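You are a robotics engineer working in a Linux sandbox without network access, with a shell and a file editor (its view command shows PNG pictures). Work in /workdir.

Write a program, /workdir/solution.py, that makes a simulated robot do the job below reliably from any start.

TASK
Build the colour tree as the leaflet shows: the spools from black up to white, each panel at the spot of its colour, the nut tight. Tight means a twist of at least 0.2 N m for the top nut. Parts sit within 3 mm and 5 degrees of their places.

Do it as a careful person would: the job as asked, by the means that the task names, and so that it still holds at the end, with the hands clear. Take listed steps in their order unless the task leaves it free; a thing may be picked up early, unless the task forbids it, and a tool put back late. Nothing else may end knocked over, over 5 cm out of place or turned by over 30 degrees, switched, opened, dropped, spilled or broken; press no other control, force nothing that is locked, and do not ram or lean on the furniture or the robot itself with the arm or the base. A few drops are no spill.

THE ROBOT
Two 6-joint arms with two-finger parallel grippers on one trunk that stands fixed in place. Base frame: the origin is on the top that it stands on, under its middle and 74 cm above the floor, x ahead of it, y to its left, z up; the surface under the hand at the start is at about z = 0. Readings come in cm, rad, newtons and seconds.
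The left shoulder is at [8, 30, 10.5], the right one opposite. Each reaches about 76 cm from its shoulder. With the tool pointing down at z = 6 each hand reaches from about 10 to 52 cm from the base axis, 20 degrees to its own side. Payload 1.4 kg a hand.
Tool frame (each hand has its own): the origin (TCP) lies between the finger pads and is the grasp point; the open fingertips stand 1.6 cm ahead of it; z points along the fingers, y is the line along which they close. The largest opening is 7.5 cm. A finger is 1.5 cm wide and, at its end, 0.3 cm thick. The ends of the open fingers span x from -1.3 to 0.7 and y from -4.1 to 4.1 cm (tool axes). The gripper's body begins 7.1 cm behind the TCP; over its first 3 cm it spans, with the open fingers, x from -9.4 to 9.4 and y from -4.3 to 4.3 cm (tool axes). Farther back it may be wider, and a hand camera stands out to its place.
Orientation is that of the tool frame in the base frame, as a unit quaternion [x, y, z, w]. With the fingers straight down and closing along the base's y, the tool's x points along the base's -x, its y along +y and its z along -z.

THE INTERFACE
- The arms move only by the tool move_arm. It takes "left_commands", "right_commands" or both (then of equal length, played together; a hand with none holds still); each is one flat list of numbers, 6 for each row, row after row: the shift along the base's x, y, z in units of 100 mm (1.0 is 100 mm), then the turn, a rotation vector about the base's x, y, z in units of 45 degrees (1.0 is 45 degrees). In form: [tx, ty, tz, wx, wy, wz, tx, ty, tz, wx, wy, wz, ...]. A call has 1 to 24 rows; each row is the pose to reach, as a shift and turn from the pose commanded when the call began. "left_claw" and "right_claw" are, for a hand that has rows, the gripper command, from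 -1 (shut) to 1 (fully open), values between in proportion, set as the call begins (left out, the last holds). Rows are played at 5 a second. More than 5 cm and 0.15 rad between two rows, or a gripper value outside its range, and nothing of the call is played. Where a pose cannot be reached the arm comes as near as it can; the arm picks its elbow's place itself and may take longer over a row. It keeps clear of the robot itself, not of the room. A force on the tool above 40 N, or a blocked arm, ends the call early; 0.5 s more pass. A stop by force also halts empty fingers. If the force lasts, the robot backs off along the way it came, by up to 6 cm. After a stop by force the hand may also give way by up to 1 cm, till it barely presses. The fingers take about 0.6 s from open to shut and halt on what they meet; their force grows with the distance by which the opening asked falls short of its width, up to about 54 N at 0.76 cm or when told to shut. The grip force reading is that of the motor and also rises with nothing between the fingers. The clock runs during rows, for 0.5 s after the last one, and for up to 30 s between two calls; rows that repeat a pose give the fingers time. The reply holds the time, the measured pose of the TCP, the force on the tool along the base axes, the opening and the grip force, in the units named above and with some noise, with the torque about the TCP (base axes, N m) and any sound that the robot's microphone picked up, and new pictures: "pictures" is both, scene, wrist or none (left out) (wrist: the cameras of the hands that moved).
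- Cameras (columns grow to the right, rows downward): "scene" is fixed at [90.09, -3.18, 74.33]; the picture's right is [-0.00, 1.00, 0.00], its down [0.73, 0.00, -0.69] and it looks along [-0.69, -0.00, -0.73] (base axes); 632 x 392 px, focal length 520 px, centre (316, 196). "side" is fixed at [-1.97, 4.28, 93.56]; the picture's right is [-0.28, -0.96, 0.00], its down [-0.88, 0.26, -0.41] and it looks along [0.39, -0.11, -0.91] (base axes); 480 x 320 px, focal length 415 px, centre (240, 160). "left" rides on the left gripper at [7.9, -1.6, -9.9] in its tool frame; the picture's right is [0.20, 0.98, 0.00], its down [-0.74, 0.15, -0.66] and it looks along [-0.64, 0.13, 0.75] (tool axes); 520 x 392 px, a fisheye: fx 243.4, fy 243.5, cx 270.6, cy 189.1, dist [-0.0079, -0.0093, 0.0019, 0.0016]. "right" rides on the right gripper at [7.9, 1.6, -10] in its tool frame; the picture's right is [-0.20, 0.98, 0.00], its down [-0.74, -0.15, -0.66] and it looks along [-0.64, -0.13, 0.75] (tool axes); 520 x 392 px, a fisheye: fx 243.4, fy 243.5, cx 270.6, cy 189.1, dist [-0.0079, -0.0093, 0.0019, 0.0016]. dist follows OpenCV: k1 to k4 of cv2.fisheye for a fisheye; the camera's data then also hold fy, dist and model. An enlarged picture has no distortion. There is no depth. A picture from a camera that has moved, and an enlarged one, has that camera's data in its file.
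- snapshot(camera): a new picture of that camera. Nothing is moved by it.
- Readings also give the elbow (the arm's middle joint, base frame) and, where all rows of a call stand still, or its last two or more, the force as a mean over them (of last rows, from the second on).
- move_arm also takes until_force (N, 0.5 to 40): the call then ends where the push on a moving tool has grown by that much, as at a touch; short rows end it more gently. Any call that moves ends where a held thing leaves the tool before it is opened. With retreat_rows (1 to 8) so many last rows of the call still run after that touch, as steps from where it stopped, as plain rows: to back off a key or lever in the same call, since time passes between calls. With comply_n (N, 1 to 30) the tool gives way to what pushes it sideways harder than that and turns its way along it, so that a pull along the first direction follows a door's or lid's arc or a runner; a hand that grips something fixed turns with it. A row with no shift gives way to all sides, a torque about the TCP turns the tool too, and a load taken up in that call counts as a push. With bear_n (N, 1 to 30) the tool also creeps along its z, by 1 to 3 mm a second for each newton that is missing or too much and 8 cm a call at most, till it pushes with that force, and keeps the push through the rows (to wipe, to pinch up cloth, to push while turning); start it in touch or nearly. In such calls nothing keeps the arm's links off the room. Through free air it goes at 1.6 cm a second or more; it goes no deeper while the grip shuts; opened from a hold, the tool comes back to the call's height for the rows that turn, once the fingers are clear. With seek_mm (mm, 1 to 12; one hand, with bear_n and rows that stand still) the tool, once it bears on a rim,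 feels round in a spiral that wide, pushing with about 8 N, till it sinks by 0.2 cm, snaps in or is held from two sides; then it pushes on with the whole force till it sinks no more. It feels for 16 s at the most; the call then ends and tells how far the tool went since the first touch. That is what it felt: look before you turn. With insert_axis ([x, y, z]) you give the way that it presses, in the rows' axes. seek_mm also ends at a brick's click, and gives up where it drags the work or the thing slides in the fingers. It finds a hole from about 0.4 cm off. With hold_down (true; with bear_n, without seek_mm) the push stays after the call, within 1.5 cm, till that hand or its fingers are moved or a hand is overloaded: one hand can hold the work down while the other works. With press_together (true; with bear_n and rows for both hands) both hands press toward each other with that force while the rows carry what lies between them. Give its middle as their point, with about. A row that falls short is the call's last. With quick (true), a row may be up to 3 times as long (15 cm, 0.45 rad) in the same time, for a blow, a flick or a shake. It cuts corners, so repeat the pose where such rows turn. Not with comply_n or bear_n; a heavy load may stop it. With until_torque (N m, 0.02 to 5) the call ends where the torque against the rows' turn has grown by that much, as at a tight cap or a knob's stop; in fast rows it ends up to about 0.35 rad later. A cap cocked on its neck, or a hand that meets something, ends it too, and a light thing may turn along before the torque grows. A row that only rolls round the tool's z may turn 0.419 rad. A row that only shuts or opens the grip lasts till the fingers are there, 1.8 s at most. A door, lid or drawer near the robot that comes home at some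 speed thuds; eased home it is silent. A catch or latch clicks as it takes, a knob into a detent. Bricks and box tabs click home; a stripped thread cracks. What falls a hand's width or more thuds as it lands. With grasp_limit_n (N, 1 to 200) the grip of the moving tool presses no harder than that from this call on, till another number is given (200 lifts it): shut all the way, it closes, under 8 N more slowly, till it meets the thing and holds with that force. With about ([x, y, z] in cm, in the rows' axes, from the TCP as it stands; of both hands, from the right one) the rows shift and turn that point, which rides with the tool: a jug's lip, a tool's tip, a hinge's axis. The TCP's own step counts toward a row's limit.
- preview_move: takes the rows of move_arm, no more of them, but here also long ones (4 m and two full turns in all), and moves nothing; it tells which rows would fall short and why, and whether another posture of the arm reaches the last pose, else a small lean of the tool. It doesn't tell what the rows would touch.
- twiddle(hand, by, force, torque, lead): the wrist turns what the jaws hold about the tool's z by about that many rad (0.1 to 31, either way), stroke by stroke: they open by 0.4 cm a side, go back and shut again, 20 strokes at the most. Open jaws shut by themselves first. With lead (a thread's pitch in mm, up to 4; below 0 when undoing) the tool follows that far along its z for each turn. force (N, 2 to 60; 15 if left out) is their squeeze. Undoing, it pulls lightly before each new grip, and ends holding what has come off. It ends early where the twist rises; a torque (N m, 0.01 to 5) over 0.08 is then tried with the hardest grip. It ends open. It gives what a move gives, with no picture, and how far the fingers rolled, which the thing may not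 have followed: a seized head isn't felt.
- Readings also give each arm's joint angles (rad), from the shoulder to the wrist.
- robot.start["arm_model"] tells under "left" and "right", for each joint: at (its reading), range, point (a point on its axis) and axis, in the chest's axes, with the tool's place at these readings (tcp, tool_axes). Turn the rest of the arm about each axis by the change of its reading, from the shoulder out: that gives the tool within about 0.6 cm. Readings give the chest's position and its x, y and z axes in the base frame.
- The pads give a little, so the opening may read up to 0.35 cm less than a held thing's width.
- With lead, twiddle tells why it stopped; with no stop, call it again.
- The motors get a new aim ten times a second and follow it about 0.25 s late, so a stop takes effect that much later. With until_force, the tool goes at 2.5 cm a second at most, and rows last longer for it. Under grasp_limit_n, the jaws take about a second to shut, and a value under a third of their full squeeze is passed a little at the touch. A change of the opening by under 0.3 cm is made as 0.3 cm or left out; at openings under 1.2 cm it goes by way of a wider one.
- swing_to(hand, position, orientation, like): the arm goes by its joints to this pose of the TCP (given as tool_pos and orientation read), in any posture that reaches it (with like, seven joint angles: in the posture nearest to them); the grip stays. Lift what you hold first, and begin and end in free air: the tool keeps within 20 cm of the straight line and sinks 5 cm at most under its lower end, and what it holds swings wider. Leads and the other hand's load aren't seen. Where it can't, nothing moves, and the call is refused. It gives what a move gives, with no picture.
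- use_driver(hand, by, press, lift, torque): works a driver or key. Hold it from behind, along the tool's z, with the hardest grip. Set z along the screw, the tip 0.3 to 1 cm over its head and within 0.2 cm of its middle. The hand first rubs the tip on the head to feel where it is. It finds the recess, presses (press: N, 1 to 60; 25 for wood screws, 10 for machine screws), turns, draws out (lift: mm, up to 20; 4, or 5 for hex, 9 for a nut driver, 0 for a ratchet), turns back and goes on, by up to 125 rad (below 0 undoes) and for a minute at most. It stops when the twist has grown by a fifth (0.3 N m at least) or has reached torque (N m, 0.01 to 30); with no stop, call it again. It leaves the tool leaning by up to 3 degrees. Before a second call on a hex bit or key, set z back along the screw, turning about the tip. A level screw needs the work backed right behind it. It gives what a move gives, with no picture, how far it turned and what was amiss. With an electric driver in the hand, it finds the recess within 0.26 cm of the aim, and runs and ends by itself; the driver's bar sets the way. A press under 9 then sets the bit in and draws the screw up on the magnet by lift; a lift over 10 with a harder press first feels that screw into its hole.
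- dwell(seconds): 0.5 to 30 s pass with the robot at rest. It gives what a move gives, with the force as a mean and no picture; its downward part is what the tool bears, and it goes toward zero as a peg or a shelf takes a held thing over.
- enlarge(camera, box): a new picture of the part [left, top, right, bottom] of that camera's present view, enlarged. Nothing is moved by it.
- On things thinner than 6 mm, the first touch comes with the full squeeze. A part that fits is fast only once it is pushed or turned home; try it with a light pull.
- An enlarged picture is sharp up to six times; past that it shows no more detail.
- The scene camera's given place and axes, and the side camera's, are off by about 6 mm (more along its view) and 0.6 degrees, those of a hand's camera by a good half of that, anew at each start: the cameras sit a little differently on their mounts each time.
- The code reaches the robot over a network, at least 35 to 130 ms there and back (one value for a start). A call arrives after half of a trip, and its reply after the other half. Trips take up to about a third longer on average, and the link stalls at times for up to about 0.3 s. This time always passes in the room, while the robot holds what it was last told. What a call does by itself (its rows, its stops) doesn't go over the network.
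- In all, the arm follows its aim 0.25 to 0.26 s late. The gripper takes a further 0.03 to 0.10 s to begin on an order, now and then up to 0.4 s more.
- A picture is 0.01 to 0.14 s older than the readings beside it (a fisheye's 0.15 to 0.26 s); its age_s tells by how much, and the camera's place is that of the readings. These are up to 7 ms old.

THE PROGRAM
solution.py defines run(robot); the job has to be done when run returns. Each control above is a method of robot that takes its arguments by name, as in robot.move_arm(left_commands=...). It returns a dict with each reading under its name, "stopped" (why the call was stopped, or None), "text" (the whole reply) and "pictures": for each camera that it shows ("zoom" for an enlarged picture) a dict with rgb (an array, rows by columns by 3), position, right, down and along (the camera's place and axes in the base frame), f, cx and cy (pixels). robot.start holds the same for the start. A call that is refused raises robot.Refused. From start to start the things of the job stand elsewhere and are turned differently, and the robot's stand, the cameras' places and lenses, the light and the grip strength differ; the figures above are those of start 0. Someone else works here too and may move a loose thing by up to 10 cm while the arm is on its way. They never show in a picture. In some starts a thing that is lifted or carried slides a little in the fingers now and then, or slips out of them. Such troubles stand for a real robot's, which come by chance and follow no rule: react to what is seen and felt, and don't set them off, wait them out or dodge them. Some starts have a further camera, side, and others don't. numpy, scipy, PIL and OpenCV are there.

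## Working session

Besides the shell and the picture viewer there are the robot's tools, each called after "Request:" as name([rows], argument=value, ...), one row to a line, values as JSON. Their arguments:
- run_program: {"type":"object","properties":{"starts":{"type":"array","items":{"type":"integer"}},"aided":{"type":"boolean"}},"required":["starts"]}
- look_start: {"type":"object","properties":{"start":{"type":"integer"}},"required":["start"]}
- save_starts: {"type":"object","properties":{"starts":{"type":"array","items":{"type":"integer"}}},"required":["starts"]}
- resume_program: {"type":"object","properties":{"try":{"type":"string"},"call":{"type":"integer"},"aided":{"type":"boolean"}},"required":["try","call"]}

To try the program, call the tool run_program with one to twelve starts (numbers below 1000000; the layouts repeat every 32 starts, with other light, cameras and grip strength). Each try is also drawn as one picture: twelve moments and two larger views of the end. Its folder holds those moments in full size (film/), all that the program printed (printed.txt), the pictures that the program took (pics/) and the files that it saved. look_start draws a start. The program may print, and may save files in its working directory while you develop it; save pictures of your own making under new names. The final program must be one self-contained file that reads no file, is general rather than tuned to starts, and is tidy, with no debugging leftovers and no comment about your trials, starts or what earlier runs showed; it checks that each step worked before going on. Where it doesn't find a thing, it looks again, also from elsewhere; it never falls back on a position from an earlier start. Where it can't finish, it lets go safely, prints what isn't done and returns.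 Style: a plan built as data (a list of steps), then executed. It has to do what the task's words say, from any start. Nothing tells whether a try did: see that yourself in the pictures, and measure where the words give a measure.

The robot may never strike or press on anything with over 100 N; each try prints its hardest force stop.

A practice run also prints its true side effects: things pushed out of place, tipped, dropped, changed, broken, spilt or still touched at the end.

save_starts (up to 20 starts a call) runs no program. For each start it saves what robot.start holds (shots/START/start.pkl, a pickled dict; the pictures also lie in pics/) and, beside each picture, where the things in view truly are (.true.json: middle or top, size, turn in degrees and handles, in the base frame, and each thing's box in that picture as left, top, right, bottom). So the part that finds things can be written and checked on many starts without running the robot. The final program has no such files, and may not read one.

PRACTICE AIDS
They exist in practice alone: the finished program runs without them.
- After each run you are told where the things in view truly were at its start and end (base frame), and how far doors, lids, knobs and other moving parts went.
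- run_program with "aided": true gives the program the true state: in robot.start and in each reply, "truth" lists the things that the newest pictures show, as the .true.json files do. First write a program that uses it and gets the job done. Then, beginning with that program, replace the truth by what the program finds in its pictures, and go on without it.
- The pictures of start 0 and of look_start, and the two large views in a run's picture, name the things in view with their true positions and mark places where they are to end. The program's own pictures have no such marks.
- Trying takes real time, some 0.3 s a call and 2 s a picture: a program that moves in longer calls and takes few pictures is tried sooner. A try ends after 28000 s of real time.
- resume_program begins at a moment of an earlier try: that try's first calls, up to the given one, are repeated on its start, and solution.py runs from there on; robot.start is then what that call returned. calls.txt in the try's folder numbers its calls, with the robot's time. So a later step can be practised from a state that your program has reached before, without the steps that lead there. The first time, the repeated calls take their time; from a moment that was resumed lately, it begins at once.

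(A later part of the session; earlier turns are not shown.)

```bash
cd /workdir; cat src/a_head.py src/b_geom.py src/c_kin.py
```

```text
"""Builds the colour tree: five spools, six panels, the top disc and the nut.

Lengths are in cm and poses are 4x4 matrices in the base frame. The heavy foot is the
reference: each hand finds its own true pose from pictures of it, and a part is steered
to its place by what the hand's camera sees of both.
"""
import contextlib
import functools
import itertools

import cv2
import numpy as np
from scipy.ndimage import maximum_filter
from scipy.spatial import ConvexHull
from scipy.spatial.transform import Rotation


# ---------------------------------------------------------------- geometry

X, Y, Z = np.eye(3)
DEG = np.pi / 180
norm = np.linalg.norm


def rx(a):
    c, s = np.cos(a), np.sin(a)
    return np.array([[1, 0, 0], [0, c, -s], [0, s, c]])


def ry(a):
    c, s = np.cos(a), np.sin(a)
    return np.array([[c, 0, s], [0, 1, 0], [-s, 0, c]])


def rz(a):
    c, s = np.cos(a), np.sin(a)
    return np.array([[c, -s, 0], [s, c, 0], [0, 0, 1]])


def pose(p=(0, 0, 0), R=np.eye(3)):
    """A frame at p with the axes R, or a stack of such frames."""
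    T = np.zeros(np.broadcast_shapes(np.shape(p)[:-1], np.shape(R)[:-2]) + (4, 4))
    T[..., :3, :3], T[..., :3, 3], T[..., 3, 3] = R, p, 1
    return T


def inv(T):
    return pose(-T[:3, :3].T @ T[:3, 3], T[:3, :3].T)


def at(T, points):
    """The points, given in the frame T; for a stack of frames, a stack of results."""
    origin = T[..., None, :3, 3] if T.ndim > 2 else T[:3, 3]
    return np.asarray(points, float) @ T[..., :3, :3].swapaxes(-1, -2) + origin


def unit(v):
    return v / (norm(v, axis=-1, keepdims=True) + 1e-12)


def wrap(a):
    return (a + np.pi) % (2 * np.pi) - np.pi


def heading(v):
    return np.arctan2(v[1], v[0])


def turn(w):
    return cv2.Rodrigues(np.asarray(w, float))[0]


def rotvec(R):
    return Rotation.from_matrix(R).as_rotvec()


def lean(T):
    return np.arccos(np.clip(T[2, 2], -1, 1))


def shifted(T, d):
    return pose(d) @ T


def nudged(T, d):
    """T turned about its own origin by d[:3] and shifted by d[3:]."""
    return pose(T[:3, 3] + d[3:], turn(d[:3]) @ T[:3, :3])


def gap(A, B):
    """The nudge that takes B to A."""
    return np.r_[rotvec(A[:3, :3] @ B[:3, :3].T), A[:3, 3] - B[:3, 3]]


def swung(T, w, centre):
    R = turn(w)
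    return pose(centre - R @ centre, R) @ T


def doubt(T, shift=0.0, tilt=0.0, pivot=None, axes=np.eye(3)):
    """Covariance of a nudge of T: shifts along the axes, and turns about them at pivot."""
    arm = T[:3, 3] - (T[:3, 3] if pivot is None else pivot)
    turns = (axes * tilt).T
    rows = np.r_[np.c_[turns, np.cross(turns, arm)], np.c_[np.zeros((3, 3)), (axes * shift).T]]
    return rows.T @ rows + 1e-10 * np.eye(6)


def carried(cov, A, B):
    """The doubt about B that comes of a doubt about A, if the two move as one."""
    M = np.eye(6)
    M[3:, :3] = np.cross(np.eye(3), B[:3, 3] - A[:3, 3]).T
    return M @ cov @ M.T


BEVELS = unit(np.array([d for d in itertools.product((-1, 0, 1), repeat=3) if 0 < np.abs(d).sum() < 3]))


class Solid:
    """A convex body, given by its corners."""

    def __init__(self, corners, planes=None):
        self.corners = np.array(corners, float)
        if planes is None:
            normals = np.unique(np.r_[ConvexHull(self.corners).equations[:, :3], BEVELS].round(4), axis=0)
            planes = np.c_[normals, -(self.corners @ normals.T).max(0)]
        self.planes = planes
        self.centre = self.corners.mean(0)
        self.radius = norm(self.corners - self.centre, axis=1).max()

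    def moved(self, T):
        return Solid(at(T, self.corners), self.planes @ inv(T))

    def distance(self, points):
        return (self.planes[:, :3] @ points.T + self.planes[:, 3:]).max(0)

    def hides(self, points, eye):
        rate = self.planes[:, :3] @ (eye - points).T
        rate[np.abs(rate) < 1e-9] = 1e-9
        t = -(self.planes[:, :3] @ points.T + self.planes[:, 3:]) / rate
        return np.where(rate < 0, t, 0).max(0).clip(0) < np.where(rate > 0, t, 1).min(0).clip(None, 1)


def box(low, high):
    return Solid(list(itertools.product(*zip(low, high))))


def drum(radius, z0, z1, x=0.0, y=0.0):
    return Solid([(x + radius * np.cos(a), y + radius * np.sin(a), z)
                  for a in np.arange(16) * np.pi / 8 for z in (z0, z1)])


def moved(solids, T):
    return [solid.moved(T) for solid in solids]


def hidden(points, eye, solids, slack=0.12):
    """Which of the points lie behind any of the solids."""
    ends = points + unit(eye - points) * slack
    middle = ends.mean(0)
    spread = norm(ends - middle, axis=1).max()
    out = np.zeros(len(points), bool)
    for solid in solids:
        share = np.clip((solid.centre - eye) @ (middle - eye) / norm(middle - eye) ** 2, 0, 1)
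        between = norm(eye + share * (middle - eye) - solid.centre) < solid.radius + spread
        if between and solid.distance(eye[None])[0] > 1.5:
            out |= solid.hides(ends, eye)
    return out


def clearance(points, radii, solids, enough=4.0):
    """For each set of balls (..., n, 3), its least distance from the solids."""
    flat = points.reshape(-1, 3)
    radii = np.broadcast_to(radii, points.shape[:-1]).ravel()
    least = np.full(len(flat), enough)
    low, high = flat.min(0), flat.max(0)
    for solid in solids:
        reach = solid.radius + enough
        if norm(solid.centre - solid.centre.clip(low, high)) < reach + radii.max():
            d = flat - solid.centre
            near = np.flatnonzero(np.einsum('ij,ij->i', d, d) < (reach + radii) ** 2)
            least[near] = np.minimum(least[near], solid.distance(flat[near]) - radii[near])
    return least.reshape(points.shape[:-1]).min(-1)


# ---------------------------------------------------------------- the parts

COLOURS = ('red', 'orange', 'yellow', 'green', 'blue', 'purple')
# Each colour's hue, how far that may vary, and the least strength that it has on a panel.
TINT = dict(red=(6, 13, 0.38), orange=(22, 12, 0.53), yellow=(43, 14, 0.48),
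            green=(122, 40, 0.24), blue=(218, 30, 0.3), purple=(285, 42, 0.16))
CELLS = dict(red=(3, 5, 5, 3, 2), orange=(3, 3, 5, 5, 3), yellow=(3, 3, 3, 4, 5),
             green=(3, 4, 5, 4, 2), blue=(4, 5, 4, 3, 2), purple=(5, 4, 3, 3, 2))
CELL_W, CELL_H, TAB_W, TAB_H, THICK = 1.5, 2.4, 3.5, 1.5, 0.5
SPOOLS = ('black', 'dark grey', 'middle grey', 'light grey', 'white')
RADIUS = dict(zip(SPOOLS, (1.9, 1.775, 1.65, 1.525, 1.4)), disc=2.8, nut=1.4)
HEIGHT = dict(dict.fromkeys(SPOOLS, 2.4), disc=0.8, nut=1.7)
# The outline (radius, height) of each turned part, from the mouth of its bore below to that above.
PROFILE = {name: [(0.57, 0), (r - 0.1, 0), (r, 0.1), (r, h - 0.1), (r - 0.1, h), (0.57, h)]
           for name, r, h in zip(RADIUS, RADIUS.values(), HEIGHT.values())}
FOOT_R, FOOT_H, SPOT_AT, SPOT_R = 8.0, 2.6, 6.83, 0.8
SLOT_AT, SLOT_L, SLOT_W, SLOT_FLOOR = 3.91, 3.6, 0.56, 1.08
ROD_R, ROD_TOP = 0.4, 16.3
SEAT = dict(zip(HEIGHT, itertools.accumulate(HEIGHT.values(), initial=FOOT_H)))


def panel_boxes(colour):
    """A panel as boxes (low, high). Origin: middle of the tab's end; x outward, z up."""
    x0, y = -TAB_W / 2, THICK / 2
    boxes = [((x0, -y, 0), (-x0, y, TAB_H))]
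    row = 0
    for cells, run in itertools.groupby(CELLS[colour]):
        top = row + len(list(run))
        boxes.append(((x0, -y, TAB_H + row * CELL_H), (x0 + cells * CELL_W, y, TAB_H + top * CELL_H)))
        row = top
    return np.array(boxes)


def panel_outline(colour):
    """The corners (x, z) of a panel, anticlockwise."""
    corners = [(-TAB_W / 2, 0)]
    for low, high in panel_boxes(colour):
        corners += [(high[0], low[2]), (high[0], high[2])]
    return np.array(corners + [(-TAB_W / 2, corners[-1][1])])


def slot_pose(foot, colour):
    R = rz(COLOURS.index(colour) * np.pi / 3)
    return foot @ pose(R @ [SLOT_AT, 0, SLOT_FLOOR], R)



SHAPE = {name: [drum(RADIUS[name], 0, HEIGHT[name])] for name in RADIUS}
SHAPE.update({colour: [box(*b) for b in panel_boxes(colour)] for colour in COLOURS})
SHAPE['foot'] = [drum(FOOT_R, 0, FOOT_H), drum(ROD_R, FOOT_H, ROD_TOP)]
STAND_FLOOR = 0.6
STAND = [box((-4, -3.1, -STAND_FLOOR), (5.5, 3.1, 1.6))]


# ---------------------------------------------------------------- the robot's shape and reach

BASES = dict(left=(6, 30, 10.5), right=(6, -30, 10.5))
UPPER_ARM, FOREARM, FOREARM_BEND, WRIST_LINK = 26.4, 25.225, 0.2402, 7.4
WRIST = np.array([-4.4, 0, -16.63])
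LINKS = ((0, 0, 0), (2, 0, 0), (0, 0, UPPER_ARM), ry(-FOREARM_BEND) @ Z * FOREARM, (0, 0, WRIST_LINK), (0, 0, 0))
AXES = (2, 1, 1, 1, 0, 2)
LOW = np.array([-2.58, -1.535, 0.035, -1.535, -1.535, -2.059])
HIGH = np.array([2.58, 2.059, 3.054, 1.535, 1.535, 2.059])
LEVERS = np.array([40, 45, 38, 28, 22, 14])
FULL_OPENING, FINGERTIP = 7.5, 1.6
# Cuts through a finger in the tool frame: z, least x, greatest x, thickness.
FINGER = np.array([(-6.5, -10, 0.8, 4), (-5.3, -9, 0.8, 3.2), (-4, -6, 0.8, 2.2), (-2, -4, 0.8, 1.2),
                   (0, -2.2, 0.75, 0.6), (FINGERTIP, -0.8, 0.7, 0.3)])


def chain(base, q):
    """The frames of the six links and of the tool, for one posture or a stack of them."""
    q = np.asarray(q, float)
    frames = [base]
    for joint, (axis, link) in enumerate(zip(AXES, LINKS)):
        a, b = (axis + 1) % 3, (axis + 2) % 3
        T = np.tile(pose(link), q.shape[:-1] + (1, 1))
        T[..., a, a] = T[..., b, b] = np.cos(q[..., joint])
        T[..., b, a] = np.sin(q[..., joint])
        T[..., a, b] = -T[..., b, a]
        frames.append(frames[-1] @ T)
    return frames[1:] + [frames[-1] @ pose(-WRIST)]


def posture(base, T):
    """The joint angles for a tool pose, or a stack of them; too far a pose gets a straight elbow."""
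    T = inv(base) @ T
    R, w = T[..., :3, :3], T[..., :3, :3] @ WRIST + T[..., :3, 3]
    yaw = np.arctan2(w[..., 1], w[..., 0])
    c, s = np.cos(yaw)[..., None], np.sin(yaw)[..., None]
    ahead, beside = c * R[..., 0, :] + s * R[..., 1, :], c * R[..., 1, :] - s * R[..., 0, :]
    pitch = np.arctan2(ahead[..., 2], R[..., 2, 2])
    r = np.hypot(w[..., 0], w[..., 1]) - LINKS[1][0] - WRIST_LINK * np.sin(pitch)
    z = w[..., 2] - WRIST_LINK * np.cos(pitch)
    elbow = np.arccos(np.clip((r * r + z * z - UPPER_ARM ** 2 - FOREARM ** 2) / (2 * UPPER_ARM * FOREARM), -1, 1))
    shoulder = np.arctan2(r, z) - np.arctan2(FOREARM * np.sin(elbow), UPPER_ARM + FOREARM * np.cos(elbow))
    elbow = elbow + FOREARM_BEND
    return np.stack([yaw, shoulder, elbow, wrap(pitch - shoulder - elbow),
                     -np.arcsin(beside[..., 2].clip(-1, 1)), np.arctan2(beside[..., 0], beside[..., 1])], -1)


def beads(a, b, radius):
    """Balls (x, y, z, radius) that fill the rod from a to b."""
    n = int(norm(np.subtract(b, a)) / (1.3 * radius)) + 2
    return np.c_[np.linspace(a, b, n), np.full(n, radius)]


@functools.lru_cache
def hand_balls(opening, camera_y):
    balls = [beads((-4.4, 0, -11), (-4.4, 0, -18), 3.2), beads((0, 0, -12), (6.5, camera_y, -11.5), 1.1),
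             [(8.3, camera_y, -10.5, 2.0)]]
    balls += [beads((x, -4.2, -7.3), (x, 4.2, -7.3), 1.7) for x in (-8.2, -5.6, -3, -0.6)]
    for z in (1.3, 0.7, 0, -0.8, -1.6, -2.5, -3.6, -5.1):
        x0, x1, thick = (np.interp(z, FINGER[:, 0], FINGER[:, k]) for k in (1, 2, 3))
        r = max(0.3, thick / 2)
        for y in np.array([-0.5, 0.5]) * (opening + thick):
            balls.append(beads((x0 + r, y, z), (x1 - r, y, z), r))
    return np.concatenate(balls)


@functools.lru_cache
def hand_solids(opening, camera_y):
    solids = [Solid([(x, side * (opening / 2 + y), z) for z, x0, x1, thick in cuts
                     for x in (x0, x1) for y in (0, thick)])
              for side in (-1, 1) for cuts in (FINGER[:3], FINGER[2:])]
    return solids + [box((-9.5, -5.5, -8.6), (0.8, 5.5, -6)), drum(3, -20, -8.6, x=-4.4),
                     box((-1.5, -1.6, -13.2), (6, 1.6, -10.8))]


@functools.lru_cache
def load_balls(name):
    if name in COLOURS:
        r = THICK / 2
        return np.concatenate([beads((x, 0, low[2] + r), (x, 0, high[2] - r), 0.6) * [1, 1, 1, r / 0.6]
                               for low, high in panel_boxes(name) for x in np.linspace(low[0] + r, high[0] - r, 7)])
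    rim = [(RADIUS[name] - 0.5) * rz(a) @ X for a in np.arange(12) * np.pi / 6] + [0 * X]
    return np.concatenate([beads(p + 0.4 * Z, p + (HEIGHT[name] - 0.4) * Z, 0.55) for p in rim])


CAMERA_BOX = box((-1.7, -1.7, -3), (1.7, 1.7, -0.2))
# The links as rods: frame, one end, other end, radius.
RODS = ((1, (0, 0, 13), (0, 0, UPPER_ARM), 4.5), (2, (-4, 0, 3), LINKS[3], 4.2), (3, (0, 0, 0), (-4, 0, 2), 3.8),
        (3, (-7.3, 0, WRIST_LINK), (0, 0, WRIST_LINK), 3.6))
LINK_BALLS = [(frame, beads(a, b, r)) for frame, a, b, r in RODS]
LINK_SOLIDS = [(frame, Solid([np.add(end, r * d) for end in (a, b) for d in BEVELS])) for frame, a, b, r in RODS]
TABLE = box((-60, -120, -10), (120, 120, 0))
# The mast and the arms' feet.
FIXTURES = [drum(4.8, 0, 7), drum(2.6, 7, 90), *(drum(5, 0, z + 3, x, y) for x, y, z in BASES.values())]


def leaflet_zone(left, right):
    """The space beyond the work in which the leaflet leans back."""
    return Solid([(x, y, z) for x, z in ((50, 0), (57, 28), (90, 28), (90, 0)) for y in (left, right)])


def plan_path(start, goal, free, low, high, rounds=400):
    """Postures from start to goal whose straight links are all free, or None."""
    rng = np.random.default_rng(1)

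    def link(a, b):
        n = int(np.abs((b - a) * LEVERS).sum() / 1.5) + 2
        return all(free(np.linspace(a, b, k)[1:]).all() for k in (min(n, 6), n))

    def branch(tree, index):
        return [] if index is None else branch(tree, tree[index][1]) + [tree[index][0]]

    def nearest(tree, q):
        return int(np.argmin([norm((node - q) * LEVERS) for node, _ in tree]))

    if link(start, goal):
        return [start, goal]
    trees = [(start, None)], [(goal, None)]
    for round_ in range(rounds):
        own, other = trees if round_ % 2 else trees[::-1]
        raised = own[0][0] - np.array([0, 1, rng.uniform(-1, 1), 0, 0, 0]) * rng.uniform(0.1, 0.7)
        wish = np.clip(raised if round_ < 30 else rng.uniform(low, high), low, high)
        i = 0 if round_ < 30 else nearest(own, wish)
        way = wish - own[i][0]
        new = own[i][0] + way * min(1, rng.uniform(5, 40) / norm(way * LEVERS + 1e-9))
        if link(own[i][0], new):
            own.append((new, i))
            j = nearest(other, new)
            if link(new, other[j][0]):
                path = branch(own, len(own) - 1) + branch(other, j)[::-1]
                path = path if own is trees[0] else path[::-1]
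                short = [0]
                while short[-1] < len(path) - 1:
                    i = short[-1]
                    short.append(next((k for k in range(len(path) - 1, i + 1, -1) if link(path[i], path[k])), i + 1))
                return [path[k] for k in short]
    return None
```

```bash
cd /workdir; cat src/d_vision.py
```

```text
# ---------------------------------------------------------------- pictures

class View:
    """A picture with its camera. `fix` takes the camera's given pose to the believed one."""

    def __init__(self, picture, fix=np.eye(4)):
        self.rgb = np.ascontiguousarray(picture['rgb'], np.float32)
        u, _, v = np.linalg.svd(np.c_[picture['right'], picture['down'], picture['along']])
        self.given = pose(picture['position'], u @ v)
        self.T = fix @ self.given
        self.f = np.array([picture['f'], picture.get('fy', picture['f'])], float)
        self.c = np.array([picture['cx'], picture['cy']]) - 0.5
        self.bend = np.r_[picture['dist'][::-1], 1] if picture.get('model') == 'fisheye' else None
        self.size = np.array(self.rgb.shape[1::-1])
        self.smooth = cv2.GaussianBlur(self.rgb, (0, 0), 0.7)

    @property
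    def eye(self):
        return self.T[:3, 3]

    def pixel(self, points):
        P = (np.asarray(points, float) - self.eye) @ self.T[:3, :3]
        if self.bend is None:
            return P[..., :2] / np.maximum(P[..., 2:], 1e-3) * self.f + self.c
        r = norm(P[..., :2], axis=-1, keepdims=True) + 1e-9
        a = np.arctan2(r, P[..., 2:])
        return P[..., :2] / r * a * np.polyval(self.bend, a * a) * self.f + self.c

    def ray(self, pixels):
        m = (np.asarray(pixels, float) - self.c) / self.f
        if self.bend is None:
            return unit(np.concatenate([m, np.ones_like(m[..., :1])], -1)) @ self.T[:3, :3].T
        a = d = norm(m, axis=-1, keepdims=True) + 1e-9
        for _ in range(4):
            a = d / np.polyval(self.bend, a * a)
        return np.concatenate([m / d * np.sin(a), np.cos(a)], -1) @ self.T[:3, :3].T

    def on_level(self, pixels, z):
        d = self.ray(pixels)
        return self.eye + d * (z - self.eye[2]) / np.minimum(d[..., 2:], -1e-3)

    def holds(self, pixels, margin=2):
        inside = ((pixels > margin) & (pixels < self.size - 1 - margin)).all(-1)
        if self.bend is not None:
            inside &= norm(pixels - self.size / 2, axis=-1) < 0.485 * self.size[0]
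        return inside

    def colour(self, pixels, image=None):
        uv = np.asarray(pixels, np.float32)
        flat = uv.reshape(-1, uv.shape[-2], 2)
        got = cv2.remap(self.smooth if image is None else image, flat, None, cv2.INTER_LINEAR,
                        borderMode=cv2.BORDER_REPLICATE)
        return got.reshape(uv.shape[:-1] + got.shape[2:])


def brightness(rgb):
    return np.log(rgb.mean(-1) + 10)


def likeness(rgb, colour):
    """How much of the colour there is in each pixel, from 0 to 1."""
    hsv = cv2.cvtColor(np.float32(rgb).reshape(-1, 1, 3), cv2.COLOR_RGB2HSV).reshape(rgb.shape)
    hue, width, _ = TINT[colour]
    off = np.square(((hsv[..., 0] - hue + 180) % 360 - 180) / width)
    return hsv[..., 1] * hsv[..., 2] / (hsv[..., 2] + 12) * np.exp(-0.5 * np.square(off.clip(0, 9)))


def contrast(kind, inner, outer):
    """How well two colours suit the two sides of an edge of this kind; about 1 is good."""
    if kind in COLOURS:
        tint = likeness(inner, kind) / min(0.2, 0.6 * TINT[kind][2])
        gain = tint - likeness(outer, kind) / min(0.2, 0.6 * TINT[kind][2])
        return np.maximum(gain, contrast('any', inner, outer).clip(0, 1) * tint.clip(0, 1) * (0.7 + gain).clip(0, 0.7))
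    if kind == 'any':
        step = np.log(inner + 10) - np.log(outer + 10)
        return np.hypot(step.mean(-1), 2 * (step[..., 0] - step[..., 2])) / 0.2
    step = brightness(inner) - brightness(outer)
    return dict(spot=step / 0.4, light=step / 0.12, dark=-step / 0.2)[kind]


# ---------------------------------------------------------------- edge models
# An edge is (kind, points, tangents, outward directions), in the frame of its thing.

def line_edge(kind, a, b, outward, step=0.4):
    a, b = np.array(a, float), np.array(b, float)
    n = max(2, int(round(norm(b - a) / step)))
    P = a + (b - a) * ((np.arange(n) + 0.75) / (n + 0.5))[:, None]
    return kind, P, np.tile(unit(b - a), (n, 1)), np.tile(np.array(outward, float), (n, 1))


def ring_edge(kind, centre, radius, n, keep=None):
    a = (np.arange(n) + 0.5) * 2 * np.pi / n
    out = np.c_[np.cos(a), np.sin(a), np.zeros(n)]
    P = np.array(centre, float) + radius * out
    use = np.ones(n, bool) if keep is None else keep(P, out)
    return kind, P[use], np.cross(Z, out)[use], out[use]


def flank_edges(eye, radius, z0, z1, step=0.3):
    """The two outlines of an upright cylinder round the z axis."""
    half = np.arccos(min(1, radius / norm(eye[:2])))
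    outs = [rz(heading(eye) + side * half) @ X for side in (-1, 1)]
    return [line_edge('any', o * radius + z0 * Z, o * radius + z1 * Z, o, step) for o in outs]


def slot_edges(middle, R, width):
    u, v = R[:, :2].T
    along, across = u * SLOT_L / 2, v * width / 2
    return [edge for s in (-1, 1) for edge in (
        line_edge('dark', middle - along + s * across, middle + along + s * across, s * v),
        line_edge('dark', middle + s * along - across / 2, middle + s * along + across / 2, s * u))]


def foot_edges(eye, filled):
    """The foot with its spots, its open slots and its rod."""
    edges = [ring_edge('any', FOOT_H * Z, FOOT_R - 0.08, 60, lambda P, o: ((eye - P) * o).sum(1) < -4),
             ring_edge('dark', 0.1 * Z, FOOT_R, 40, lambda P, o: ((eye - P) * o).sum(1) > 2),
             ring_edge('any', ROD_TOP * Z, 0.3, 12),
             *flank_edges(eye, ROD_R, FOOT_H + 0.3, ROD_TOP - 1.4, 0.4),
             *flank_edges(eye, ROD_R - 0.03, ROD_TOP - 1.3, ROD_TOP - 0.3, 0.2)]
    for k, colour in enumerate(COLOURS):
        R = rz(k * np.pi / 3)
        edges.append(ring_edge('spot', R @ (SPOT_AT, 0, FOOT_H + 0.02), SPOT_R, 16))
        edges += [] if colour in filled else slot_edges(R @ (SLOT_AT, 0, FOOT_H), R, SLOT_W)
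    return edges


def panel_edges(colour, eye):
    """The outline of a panel as seen from eye, and the pale lines between its cells."""
    near = np.sign(eye[1]) * THICK / 2 * Y
    face_seen = abs(eye[1]) > THICK / 2
    corners = np.insert(panel_outline(colour), 1, 0, axis=1)
    sides = list(zip(corners, np.roll(corners, -1, 0)))
    normals = [np.cross(Y, unit(b - a)) for a, b in sides]
    seen = [(eye - a) @ n > 0 for (a, _), n in zip(sides, normals)]
    edges = []
    for i, ((a, b), n) in enumerate(zip(sides, normals)):
        if seen[i]:
            edges.append(line_edge(colour, a - near, b - near, -unit(near) + n))
        if seen[i] != face_seen:
            edges.append(line_edge(colour, a + near, b + near, unit(near) + n))
        if seen[i] != seen[i - 1]:
            edges.append(line_edge(colour, a - 0.8 * near, a + 0.8 * near, n + normals[i - 1], 0.13))
    if face_seen:
        cells, x0 = CELLS[colour], -TAB_W / 2
        for row in range(1, 5):
            a = np.array([x0, 0, TAB_H + row * CELL_H]) + near
            edges.append(line_edge('line', a + 0.2 * X, a + (min(cells[row - 1:row + 1]) * CELL_W - 0.2) * X, Z, 0.6))
        if abs(unit(eye - 7 * Z)[1]) > 0.3:
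            for row, col in itertools.product(range(5), range(1, 5)):
                if col < cells[row]:
                    a = np.array([x0 + col * CELL_W, 0, TAB_H + row * CELL_H]) + near
                    edges.append(line_edge('line', a + 0.3 * Z, a + (CELL_H - 0.3) * Z, X, 0.9))
    return edges


def round_edges(name, eye):
    """The rims of a turned part that face the eye, and its flanks."""
    profile = np.array(PROFILE[name])
    normals = np.diff(profile, axis=0)[:, ::-1] * [1, -1]
    edges = flank_edges(eye, RADIUS[name], *profile[profile[:, 0] == RADIUS[name], 1], 0.3)
    for k, (r, z) in enumerate(profile):
        def seen(P, out):
            way = unit(eye - P)
            return (np.c_[(way * out).sum(1), way[:, 2]] @ unit(normals[max(k - 1, 0):k + 1]).T > 0.03).any(1)
        edges.append(ring_edge('any', z * Z, r, int(12 * r) + 10, seen))
    return edges


def model_of(name):
    """A thing's edges as seen from an eye in its frame, with the solids that hide its own far side."""
    if name == 'empty slot':
        return lambda eye: (slot_edges(1.6 * Z, np.eye(3), 0.62), [])
    if name in COLOURS:
        return lambda eye: (panel_edges(name, eye), SHAPE[name])
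    return lambda eye: (round_edges(name, eye), SHAPE[name] if name == 'nut' else [])


def tree_model(parts):
    """The foot with the parts that are on it, given by their poses in the foot's frame."""
    solids = SHAPE['foot'] + [solid for name, T in parts.items() for solid in moved(SHAPE[name], T)]
    shown = [name for name in COLOURS if name in parts] + [name for name in RADIUS if name in parts][-1:]

    def model(eye):
        edges = foot_edges(eye, parts)
        for name in shown:
            T = parts[name]
            edges += [(kind, at(T, P), D @ T[:3, :3].T, O @ T[:3, :3].T)
                      for kind, P, D, O in model_of(name)(at(inv(T), eye))[0]]
        return edges, solids
    return model


# ---------------------------------------------------------------- fitting models to pictures

class Samples:
    """The visible edge points of a model in one view, with how a nudge moves them."""

    def __init__(self, view, model, T, blockers):
        edges, own = model(at(inv(T), view.eye))
        kinds = np.concatenate([[e[0]] * len(e[1]) for e in edges])
        P, D, O = (np.concatenate([e[k] for e in edges]) for k in (1, 2, 3))
        P, D, O = at(T, P), D @ T[:3, :3].T, O @ T[:3, :3].T
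        uv = view.pixel(P)
        use = view.holds(uv, 4) & ((P - view.eye) @ view.T[:3, 2] > 1)
        use &= np.arange(len(P)) % np.ceil(0.5 / (norm(np.cross(D, unit(P - view.eye)), axis=1) + 0.05)) == 0
        use &= ~hidden(P, view.eye, moved(own, T) + list(blockers))
        P, D, O, self.uv, self.kinds = P[use], D[use], O[use], uv[use], kinds[use]
        slope = np.stack([view.pixel(P + 0.01 * e) - self.uv for e in np.eye(3)], -1) / 0.01
        self.along = unit(np.einsum('nij,nj->ni', slope, D))
        across = self.along[:, ::-1] * [1, -1]
        self.out = across * np.where(np.einsum('ni,nij,nj->n', across, slope, O) < 0, -1, 1)[:, None]
        self.J2 = np.concatenate([np.cross((P - T[:3, 3])[:, None], slope), slope], -1)
        self.J = np.einsum('ni,nij->nj', self.out, self.J2)
        self.view = view

    def response(self, uv, width, image=None):
        """How well the picture suits each edge if it lay at uv (points, trials, 2)."""
        step = self.out[:, None] * width
        inner, outer = self.view.colour(uv - step, image), self.view.colour(uv + step, image)
        got = np.zeros(uv.shape[:2], np.float32)
        for kind in set(self.kinds):
            k = self.kinds == kind
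            if kind == 'line':
                middle = self.view.colour(uv[k], image)
                got[k] = (np.log(middle.min(-1) + 10) - np.log(np.maximum(inner[k], outer[k]).min(-1) + 10)) / 0.15
            else:
                got[k] = contrast(kind, inner[k], outer[k])
        return got.clip(0, 1)

    def candidates(self, reach, count=3):
        """The best few edges along each point's normal: offsets in pixels, and weights."""
        s = np.arange(-reach - 1, reach + 1.1, 0.5)
        uv = self.uv[:, None] + self.out[:, None] * s[:, None]
        rgb = sum(self.view.colour(uv + self.along[:, None] * k) for k in (-1.2, 0, 1.2)) / 3
        slope = norm(np.roll(rgb, -1, 1) - np.roll(rgb, 1, 1), axis=-1)
        slope = np.where((self.kinds == 'line')[:, None], rgb.min(-1), slope)
        a, b, c = slope[:, 1:-3], slope[:, 2:-2], slope[:, 3:-1]
        near_best = cv2.dilate(slope, np.ones((1, 9), np.uint8))[:, 2:-2]
        uv = uv[:, 2:-2]
        weight = self.response(uv, 2.0) * ((b >= a) & (b > c)) * self.view.holds(uv) * (b / (near_best + 1e-6)) ** 2
        offset = s[2:-2] + 0.25 * (a - c) / np.minimum(a - 2 * b + c, -1e-6)
        best = np.argsort(-weight * (1 - 0.2 * np.abs(s[2:-2]) / reach), 1)[:, :count]
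        return np.take_along_axis(offset, best, 1), np.take_along_axis(weight, best, 1)


class Fit:
    """A pose found in pictures: `support` is the share of its visible edges that were met."""

    def __init__(self, T, cov, met=0.0, count=0, score=-np.inf):
        self.T, self.cov, self.count, self.score = T, cov, count, score
        self.support = met / max(count, 1)


def rough_poses(view, model, T, cov, blockers, count):
    """Slides the model over the picture and returns the poses at its best few places."""
    s = Samples(view, model, T, blockers)
    if len(s.uv) < 8:
        return []
    J = s.J2.mean(0)
    spread = J @ cov @ J.T
    reach = np.minimum(3 * np.sqrt(np.diag(spread)), 160)
    if reach.max() < 5:
        return []
    step = max(1.5, np.sqrt(reach.prod()) / 24)
    grid = np.stack(np.meshgrid(*[np.arange(-r, r + step, step) for r in reach]), -1)
    nudges = grid.reshape(-1, 2) @ (cov @ J.T @ np.linalg.inv(spread)).T
    uv = s.uv[:, None] + np.einsum('nij,kj->nki', s.J2, nudges)
    image = cv2.GaussianBlur(view.rgb, (0, 0), 0.5 * step)
    score = (s.response(uv, max(2.0, step), image) * view.holds(uv)).sum(0).reshape(grid.shape[:2])
    peaks = np.flatnonzero(score >= cv2.dilate(score, np.ones((5, 5), np.uint8)))
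    return [nudged(T, nudges[k]) for k in peaks[np.argsort(-score.ravel()[peaks])][:count]]


def polish(views, model, T, prior, cov, blockers, reaches):
    """Pulls the model onto the edges near it, from many slightly different beginnings."""
    info = np.linalg.inv(cov)
    rng = np.random.default_rng(0)
    for reach in reaches:
        found = [s for s in (Samples(v, model, T, blockers) for v in views) if len(s.uv)]
        if sum(len(s.uv) for s in found) < 8:
            return Fit(prior, cov)
        J = np.concatenate([s.J for s in found])
        offset, weight = map(np.concatenate, zip(*[s.candidates(reach) for s in found]))
        home = gap(prior, T)
        wide = np.linalg.cholesky(np.linalg.inv(info + J.T @ J / len(J) * (5 / reach) ** 2))
        d = rng.standard_normal((24 if reach > 4 else 1, 6)) @ wide.T
        d[0] = 0
        for sigma in np.geomspace(max(1.0, reach / 3), 0.7, 8):
            miss = offset - (d @ J.T)[..., None]
            w = weight * np.exp(-0.5 * (miss / sigma) ** 2)
            w = w / (w.sum(-1, keepdims=True) + 0.3) * 0.3 / sigma ** 2
            H = (J.T * w.sum(-1)[:, None]) @ J + info
            d = np.linalg.solve(H, ((w * offset).sum(-1) @ J + info @ home)[..., None])[..., 0]
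        met = (weight * np.exp(-0.5 * (offset - (d @ J.T)[..., None]) ** 2)).max(-1).sum(-1)
        score = met - np.einsum('ki,ij,kj->k', d - home, info, d - home)
        k = score.argmax()
        T = nudged(T, d[k])
    return Fit(T, np.linalg.inv(H[k]), met[k], len(J), score[k])


def fit(views, model, prior, cov, blockers=(), tries=3):
    """The pose near `prior` at which a model suits the views best. The widest view comes first."""
    starts = [prior] + (rough_poses(views[0], model, prior, cov, blockers, tries) if tries else [])
    best = max((polish(views[:1], model, T, prior, cov, blockers, (9, 4)) for T in starts), key=lambda f: f.score)
    return polish(views, model, best.T, prior, cov, blockers, (8, 4, 3) if len(views) > 1 else (3,))
```

```bash
cd /workdir; cat src/e_find.py src/f_arm.py
```

```text
# ---------------------------------------------------------------- searching the table
# Pictures are redrawn as seen from above, at the heights where a thing shows a feature.
# A template is a list of (feature, height, points, weight), tried at every place and turn.

GRID = 0.4
PLACES = np.stack(np.meshgrid(np.arange(-4, 60, GRID), np.arange(-76, 76, GRID), indexing='ij'), -1)
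# How much lighter and bluer than the table a part's top looks (logarithms), and the spread of each.
LOOK = {'black': (-0.58, 0.21, 0.2, 0.11), 'dark grey': (-0.23, 0.21, 0.15, 0.1), 'middle grey': (0.17, 0.21, 0.15, 0.1),
        'light grey': (0.45, 0.22, 0.17, 0.1), 'white': (0.68, 0.24, 0.2, 0.11), 'disc': (0.48, 0.24, 0.22, 0.11),
        'nut': (0.2, -0.65, 0.35, 0.25), 'foot': (-0.45, 0.25, 0.3, 0.2)}


class Survey:
    """A view with its bird's-eye pictures; what the robot's arms hide in it is left out."""

    def __init__(self, view, arms):
        self.view, self.levels = view, {}
        coarse = np.stack(np.meshgrid(*[np.arange(3, n, 6) for n in view.size]), -1)
        covered = hidden(view.eye + 250 * view.ray(coarse.reshape(-1, 2)), view.eye, arms + FIXTURES)
        covered = cv2.dilate(np.uint8(covered.reshape(coarse.shape[:2])), np.ones((3, 3), np.uint8))
        self.covered = cv2.resize(covered, tuple(view.size), interpolation=cv2.INTER_NEAREST)
        rgb, weight = self.level(0.0)
        logs = np.log(rgb + np.float32(5))
        usual = np.median(logs[weight > 0], axis=0) if weight.any() else 0
        step = logs - usual
        plain = np.float32((weight > 0) & (np.ptp(step, axis=-1) < 0.1) & (np.abs(step[..., 1]) < 0.5))[..., None]
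        self.table = usual + cv2.blur(step * plain, (31, 31)) / (cv2.blur(plain, (31, 31))[..., None] + 0.02)

    def level(self, z):
        """The picture drawn at this height, and how much each place in it counts."""
        if z not in self.levels:
            view, points = self.view, np.insert(PLACES, 2, z, axis=-1)
            uv, way = view.pixel(points), view.eye - points
            distance = norm(way, axis=-1)
            seen = view.holds(uv) & (way @ view.T[:3, 2] < 0) & (view.colour(uv, self.covered) == 0)
            weight = seen * (view.f[0] / distance / 6).clip(0, 1) * (way[..., 2] / distance * 2.5 - 0.5).clip(0, 1)
            self.levels[z] = np.uint8(view.colour(uv)), np.float32(weight)
        return self.levels[z]

    def shade(self, z):
        """How much lighter and how much bluer than the table each place is."""
        step = np.log(self.level(z)[0] + np.float32(5)) - self.table
        return step.mean(-1), step[..., 2] - step[..., 0]

    def feature(self, name, z):
        """How much each place looks like a kind of part, or like a colour (name, least strength)."""
        if name not in LOOK:
            return (likeness(self.level(z)[0], name[0]) / name[1] * 2.5 - 2).clip(0, 1)
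        (light, blue), (light_is, blue_is, light_by, blue_by) = self.shade(z), LOOK[name]
        return np.exp(-0.5 * (((light - light_is) / light_by) ** 2 + ((blue - blue_is) / blue_by) ** 2))


def circles(*radii, centre=(0, 0)):
    a = np.arange(40) * np.pi / 20
    return np.concatenate([np.c_[np.cos(a), np.sin(a)] * r + centre for r in radii])


def round_template(name):
    r, z = RADIUS[name], HEIGHT[name]
    return [(name, z, circles(*np.linspace(0.75, r - 0.3, 4)), 1.3), (name, z, circles(r + 0.6, r + 1.1), -1.3),
            (name, z, circles(0.1), -0.3)]


def foot_template():
    template = [('foot', FOOT_H, circles(3, 4, 5), 0.3), ('foot', FOOT_H, circles(9.5), -0.3)]
    for k, colour in enumerate(COLOURS):
        spot = (rz(k * np.pi / 3) @ X * SPOT_AT)[:2]
        template += [((colour, 0.22), FOOT_H, circles(0.2, 0.45, centre=spot), 0.15),
                     ((colour, 0.22), FOOT_H, circles(1.5, centre=spot), -0.15)]
    return template


def standing_template(colour):
    def strip(x0, x1, y=0.0):
        return np.linspace((x0, y), (x1, y), 30) - (TAB_W / 2, 0)
    tint = colour, TINT[colour][2]
    template = [(tint, 15.5, strip(0, 4), -0.1)]
    for row, cells in enumerate(CELLS[colour]):
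        z, end = round(STAND_FLOOR + TAB_H + (row + 0.5) * CELL_H, 1), cells * CELL_W
        template += [(tint, z, strip(0.2, end - 0.2), 0.08 * cells),
                     (tint, z, np.r_[strip(-1.6, -0.4), strip(end + 0.4, end + 1.6)], -0.16),
                     (tint, z, np.r_[strip(0, end, -1.5), strip(0, end, 1.5)], -0.04 * cells)]
    return template


def sweep(surveys, template, turns=1, count=6):
    """The best few places and turns of a template on the table, as (score, pose)."""
    maps = {}
    for name, z in {part[:2] for part in template}:
        weights = [survey.level(z)[1] for survey in surveys]
        maps[name, z] = sum(s.feature(name, z) * w for s, w in zip(surveys, weights)) / (sum(weights) + 0.2)
    half = int(max(norm(part[2], axis=1).max() for part in template) / GRID) + 2
    scores = np.zeros((turns,) + PLACES.shape[:2], np.float32)
    for k, (key, image) in itertools.product(range(turns), maps.items()):
        kernel = np.zeros((2 * half + 1,) * 2, np.float32)
        for _, _, points, weight in (part for part in template if part[:2] == key):
            cells = np.rint(points @ rz(2 * np.pi * k / turns)[:2, :2].T / GRID).astype(int) + half
            np.add.at(kernel, tuple(cells.T), weight / len(points))
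        scores[k] += cv2.filter2D(np.float32(image), -1, kernel, borderType=cv2.BORDER_CONSTANT)
    best = np.argwhere((scores >= maximum_filter(scores, (turns // 4 + 1, 11, 11), mode='wrap')) & (scores > 0.1))
    best = best[np.argsort(-scores[tuple(best.T)])[:count]]
    return [(scores[k, i, j], pose((*PLACES[i, j], 0), rz(2 * np.pi * k / turns))) for k, i, j in best]


# ---------------------------------------------------------------- cameras and arms

class Trouble(Exception):
    """Something did not go as meant; the step may be tried again."""


def learned(cov, slopes, prior, found, nudge):
    """What a fit, begun with the doubt `prior`, tells of unknowns that nudge its thing by `slopes`."""
    gain = cov @ slopes.T @ np.linalg.inv(prior)
    return gain @ nudge, cov - gain @ (prior - found.cov) @ gain.T


class Scene:
    """Where the things are believed to be, and the robot's latest readings."""

    def __init__(self, robot):
        self.robot, self.readings = robot, robot.start
        self.lying = {}
        self.stands = {}
        self.built = []
        self.fixtures = FIXTURES + [leaflet_zone(60, -60)]
        self.arms = [Arm(self, side) for side in BASES]
        self.fixed = [Camera(self, name) for name in ('side', 'scene') if name in robot.start['pictures']]

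    def other(self, arm):
        return self.arms[arm is self.arms[0]]

    def holder(self, name):
        return next((arm for arm in self.arms if arm.load == name), None)

    def things(self, without=None):
        """The solids of all that is on the table; without the foot is also without what is on it."""
        left_out = [without] + (self.built if without == 'foot' else [])
        solids = [s for name, T in self.lying.items() if name not in left_out for s in moved(SHAPE[name], T)]
        return solids + [s for T in self.stands.values() for s in moved(STAND, T)]

    def tree(self):
        return tree_model({name: inv(self.lying['foot']) @ self.lying[name] for name in self.built})

    def blockers(self, without=None):
        """All that may hide something from a camera."""
        return self.things(without) + [s for arm in self.arms for s in arm.solids(without)]


class Camera:
    """A fixed camera. The errors of its given place are learned from sightings of the foot."""
    USUAL = np.zeros(6)
    SPREAD = np.r_[[0.8 * DEG] * 3, [1.3] * 3]
    WOBBLE = 0.02, 0.02 * DEG

    def __init__(self, scene, name):
        self.scene, self.name = scene, name
        self.lens = View(scene.robot.start['pictures'][name])
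        self.errors = self.USUAL
        self.cov = np.diag(self.SPREAD ** 2)

    def given(self):
        return self.lens.given

    def place(self, errors):
        return nudged(self.given(), errors)

    def aimed(self):
        """The camera's geometry as it stands now, without a new picture."""
        self.lens.T = self.place(self.errors)
        return self.lens

    def slopes(self, T):
        """How each error would seem to nudge a thing at T."""
        now = self.place(self.errors)
        steps = 1e-4 * np.eye(len(self.errors))
        return np.array([gap(now @ inv(self.place(self.errors + e)) @ T, T) for e in steps]).T / 1e-4

    def doubt(self, T):
        slopes = self.slopes(T)
        return slopes @ self.cov @ slopes.T + doubt(T, *self.WOBBLE, pivot=self.aimed().eye)

    def picture(self, frame=None):
        """The whole view, or an enlarged part (left, top, right, bottom) of it."""
        if frame is None:
            picture = self.scene.robot.snapshot(camera=self.name)['pictures'][self.name]
        else:
            picture = self.scene.robot.enlarge(camera=self.name, box=[int(v) for v in frame])['pictures']['zoom']
        return View(picture, self.place(self.errors) @ inv(self.given()))

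    def close_up(self, points, border=6):
        """An enlarged picture of the points, or None if they are out of view."""
        lens = self.aimed()
        uv = lens.pixel(points[(points - lens.eye) @ lens.T[:3, 2] > 1])
        if not lens.holds(uv).any():
            return None
        half = np.maximum(np.ptp(uv, axis=0) / 2 + border, lens.size / 14)
        middle = (uv.min(0) + uv.max(0)) / 2
        return self.picture(np.r_[(middle - half).clip(0, lens.size), (middle + half).clip(0, lens.size)])

    def pictures(self, *regions):
        """An enlarged picture of each set of points that is in view."""
        return [view for view in (self.close_up(points, 12) for points in regions) if view]

    def register(self, views):
        """Finds the foot in the views, learns from it, and sets the views true to it."""
        foot = self.scene.lying['foot']
        prior = self.doubt(foot)
        found = fit(views, self.scene.tree(), foot, prior, self.scene.blockers('foot'))
        if found.support < 0.45 or found.count < 60:
            return None
        step, self.cov = learned(self.cov, self.slopes(foot), prior, found, gap(found.T, foot))
        self.errors = self.errors + step
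        self.cov += np.diag((0.02 * self.SPREAD) ** 2)
        for view in views:
            view.T = foot @ inv(found.T) @ view.T
        return found


class Arm(Camera):
    """An arm with its hand camera. Its errors: joint offsets, sag, its base and the camera's mount."""
    USUAL = np.r_[np.radians([0, 0.35, 0, 0, 0, 0,  0, -0.45, -0.15, -0.65, -1.1, -1.5,  0, -1.1, 0]), 0, 0, -0.2, [0] * 6]
    SPREAD = np.r_[np.radians([0.5, 0.5, 0.4, 2.8, 1.6, 2.8,  0.1, 0.15, 0.15, 0.3, 0.3, 0.3,  0.35, 0.4, 1]), 1.6, 1.2, 0.2,
                   [0.3 * DEG] * 3, [0.3] * 3]
    WOBBLE = 0.08, 0.15 * DEG

    def __init__(self, scene, side):
        super().__init__(scene, side)
        self.nominal = pose(BASES[side])
        self.aim = self.reading()
        self.mount = inv(self.aim) @ self.lens.given
        self.camera_y = round(self.mount[1, 3], 1)
        self.load, self.grip = None, None

    # ----- where the arm is

    def reading(self):
        readings = self.scene.readings
        return pose(readings[self.name + '_tool_pos'], Rotation.from_quat(readings[self.name + '_orientation']).as_matrix())

    def width(self):
        return self.scene.readings[self.name + '_gripper_width']

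    def bias(self, q, errors):
        """By how much the joints lie from their readings: an offset, and a sag under the hand's weight."""
        frames = chain(self.nominal, q)
        hand = frames[-1][..., :3, :] @ [-3, 0, -10, 1]
        levers = np.stack([np.cross(F[..., :3, axis], hand - F[..., :3, 3])[..., 2] for F, axis in zip(frames, AXES)], -1)
        return errors[:6] + errors[6:12] * levers / (0.7 * LEVERS)

    def given(self):
        return self.reading() @ self.mount

    def place(self, errors):
        q = posture(self.nominal, self.reading())
        tool = chain(nudged(self.nominal, errors[12:18]), q + self.bias(q, errors))[-1]
        return tool @ nudged(self.mount, errors[18:])

    def base(self):
        return nudged(self.nominal, self.errors[12:18])

    def joints(self, T=None):
        """The true posture now, or that to which a commanded pose leads."""
        q = posture(self.nominal, self.reading() if T is None else T)
        return q + self.bias(q, self.errors)

    def tool(self):
        return chain(self.base(), self.joints())[-1]

    def held(self):
        return self.tool() @ self.grip

    def solids(self, without=None, q=None):
        frames = chain(self.base(), self.joints() if q is None else q)
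        opening = self.width() + (0.7 if without == self.load and without in RADIUS else 0)
        solids = moved(hand_solids(round(opening, 1), self.camera_y), frames[-1])
        solids += [solid.moved(frames[k]) for k, solid in LINK_SOLIDS] + [CAMERA_BOX.moved(frames[-1] @ self.mount)]
        return solids + (moved(SHAPE[self.load], self.held()) if self.load not in (None, without) else [])

    def pictures(self, *regions):
        return [self.picture()] + super().pictures(*regions)

    # ----- where it can go

    def limits(self):
        low, high = LOW + self.errors[:6].clip(0) + 0.03, HIGH + self.errors[:6].clip(None, 0) - 0.03
        return np.maximum(low, [-2, -0.75, 0.55, -2, -2, -3]), np.minimum(high, [2, 2, 2.8, 2, 2, 3])

    def room(self, q):
        """How far a posture, or each of a stack, lies from the nearest joint limit."""
        low, high = self.limits()
        return np.minimum(q - low, high - q).min(-1)

    def clearance(self, q, solids, opening=None, cargo=None):
        """The gap to the solids in each posture; cargo is a name with its poses in the tool frame."""
        frames = chain(self.base(), q)
        opening = round(self.width() if opening is None else opening, 1)
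        groups = [(frames[k], balls) for k, balls in LINK_BALLS] + [(frames[-1], hand_balls(opening, self.camera_y))]
        if cargo:
            groups.append((frames[-1] @ cargo[1], load_balls(cargo[0])))
        points = np.concatenate([at(T, balls[:, :3]) for T, balls in groups], -2)
        return clearance(points, np.concatenate([balls[:, 3] for _, balls in groups]), solids)

    def surroundings(self):
        return self.scene.things() + self.scene.other(self).solids() + self.scene.fixtures + [TABLE]

    # ----- moving

    def send(self, aims, **options):
        """Plays commanded poses."""
        for first in range(0, len(aims), 24):
            part = aims[first:first + 24]
            steps = np.array([gap(T, self.aim) for T in part])
            options[self.name + '_commands'] = np.c_[steps[:, 3:] / 10, steps[:, :3] / (45 * DEG)].ravel().tolist()
            self.scene.readings = self.scene.robot.move_arm(**options)
            self.aim = part[-1]
            if self.scene.readings['stopped']:
                self.aim = self.reading()
                raise Trouble(f"the {self.name} arm was {self.scene.readings['stopped']}")

    def play(self, postures, rest=1, **options):
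        postures = np.concatenate([postures] + [postures[-1:]] * rest)
        self.send(chain(self.nominal, postures - self.bias(postures, self.errors))[-1], **options)

    def slide(self, aim, heights):
        self.send([shifted(aim, z * Z) for z in heights])

    def jaws(self, opening, **options):
        self.send([self.aim] * 2, **{self.name + '_claw': 2 * min(opening / FULL_OPENING, 1) - 1}, **options)
        return self.width()

    def glide(self, T, step=1.0, keep=1.0, **options):
        """Moves the tool straight to T. The command keeps this share of its present lead over the arm."""
        now, lead = self.tool(), self.joints(self.aim) - self.joints()
        way = gap(T, now)
        rows = int(max(norm(way[3:]) / step, norm(way[:3]) / min(0.11, step / 12))) + 1
        shares = np.arange(1, rows + 1) / rows
        q = posture(self.base(), np.array([nudged(now, share * way) for share in shares]))
        if self.room(q[-1]) < -0.03:
            raise Trouble(f'the {self.name} arm cannot reach')
        self.play(q + lead * (1 - (1 - keep) * shares[:, None]), **options)

    def settle(self, T, point=(0, 0, 0), within=0.1, angle=1.0 * DEG, rounds=5):
        """Corrects until this point of the tool is where it is at T, and the tool turned nearly so."""
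        for _ in range(rounds):
            now = self.tool()
            miss, askew = at(T, point) - at(now, point), norm(gap(T, now)[:3]) > angle
            if norm(miss) < within and not askew:
                return True
            self.glide(T if askew else shifted(now, miss))
        return False

    def travel(self, goal, margin=2.5):
        """Goes to a posture along a path that keeps clear of everything, slowly where it is narrow."""
        start, solids = self.joints(), self.surroundings()
        cargo = self.load and (self.load, self.grip)
        ends = self.clearance(np.array([start, goal]), solids, cargo=cargo)
        for wide in (margin, margin / 2, 0.6):
            def free(q):
                away = norm((q[:, None] - [start, goal]) * LEVERS, axis=-1)
                need = np.minimum(wide, (ends - 0.2 + 0.06 * (wide - 0.5) * away).min(-1))
                return self.clearance(q, solids, cargo=cargo) > need
            path = plan_path(start, goal, free, *self.limits())
            if path:
                break
        else:
            raise Trouble(f'the {self.name} arm has no free path')
        rows = []
        for a, b in zip(path, path[1:]):
            fine = np.linspace(a, b, 60)
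            tools = chain(self.base(), fine)[-1]
            steps = np.array([gap(B, A) for A, B in zip(tools, tools[1:])])
            size = np.maximum(norm(steps[:, 3:], axis=1), 30 * norm(steps[:, :3], axis=1))
            pace = (self.clearance(fine[1:], solids, cargo=cargo) + 0.3).clip(1.0, 3.6)
            clock = np.r_[0, np.cumsum(np.maximum(size / pace, np.abs(b - a).max() / 59 / 0.12))]
            ticks = np.linspace(0, clock[-1], int(clock[-1]) + 2)[1:]
            rows += [a + (b - a) * share for share in np.interp(ticks, clock, np.linspace(0, 1, 60))] + [b]
        self.play(np.array(rows))

    def go(self, T, **options):
        self.travel(posture(self.base(), T), **options)

    def withdraw(self):
        """Draws the open hand straight away from what is near it, backward or upward."""
        T, solids = self.tool(), self.surroundings()
        ways = unit(np.array([-T[:3, 2], Z - 2 * T[:3, 2], Z - T[:3, 2], 2 * Z - T[:3, 2], Z]))
        tools = pose(ways[:, None] * np.arange(0, 11, 0.7)[:, None]) @ T
        q = posture(self.base(), tools)
        free = self.clearance(q, solids)
        open_way = np.cumprod((self.room(q) > -0.03) & (free > np.minimum(free[0, 0] - 0.2, 0.8)), axis=1) > 0
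        worth = np.where(open_way, free.clip(None, 2.6) - 0.01 * np.arange(free.shape[1]) - 0.03 * np.arange(5)[:, None], -9)
        self.glide(tools[np.unravel_index(worth.argmax(), worth.shape)], 0.8)

    def park(self):
        """Draws the hand back and up, out of the other hand's way."""
        q = np.array([0.5 * np.sign(self.nominal[1, 3]), -0.6, 1.5, 1.2, 0, 0])
        if np.abs(self.joints() - q).max() > 0.15:
            self.travel(q)

    def rise(self):
        """Lifts the hand straight up from its start, leaning it outward as far as that needs."""
        T, outward, path = self.tool(), -rz(self.joints()[0]) @ Y, []
        for up in np.arange(1, 15, 1.5):
            q = posture(self.base(), np.array([shifted(swung(T, a * DEG * outward, T[:3, 3]), up * Z) for a in range(60)]))
            path.append(q[np.argmax(self.room(q) > 0)])
        self.play(np.array(path), rest=0)

    def vantages(self, point, near, far, steep=0.55):
        """Free postures in which the hand's camera looks down at the point, and the camera's places."""
        rng, n = np.random.default_rng(len(self.scene.built)), 12000
        R = Rotation.random(n, rng).as_matrix()
        sight = np.einsum('nij,nj->ni', R, unit(rng.uniform((-0.55, -0.5, 1), (0.55, -0.15, 1), (n, 3))))
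        eyes = point - sight * rng.uniform(near, far, (n, 1))
        q = posture(self.base(), pose(eyes, R) @ inv(self.mount))
        good = np.flatnonzero((self.room(q) > 0.1) & (sight[:, 2] < -steep))
        if len(good):
            good = good[self.clearance(q[good], self.surroundings(), cargo=self.load and (self.load, self.grip)) > 3.9]
        return q[good], eyes[good]
```

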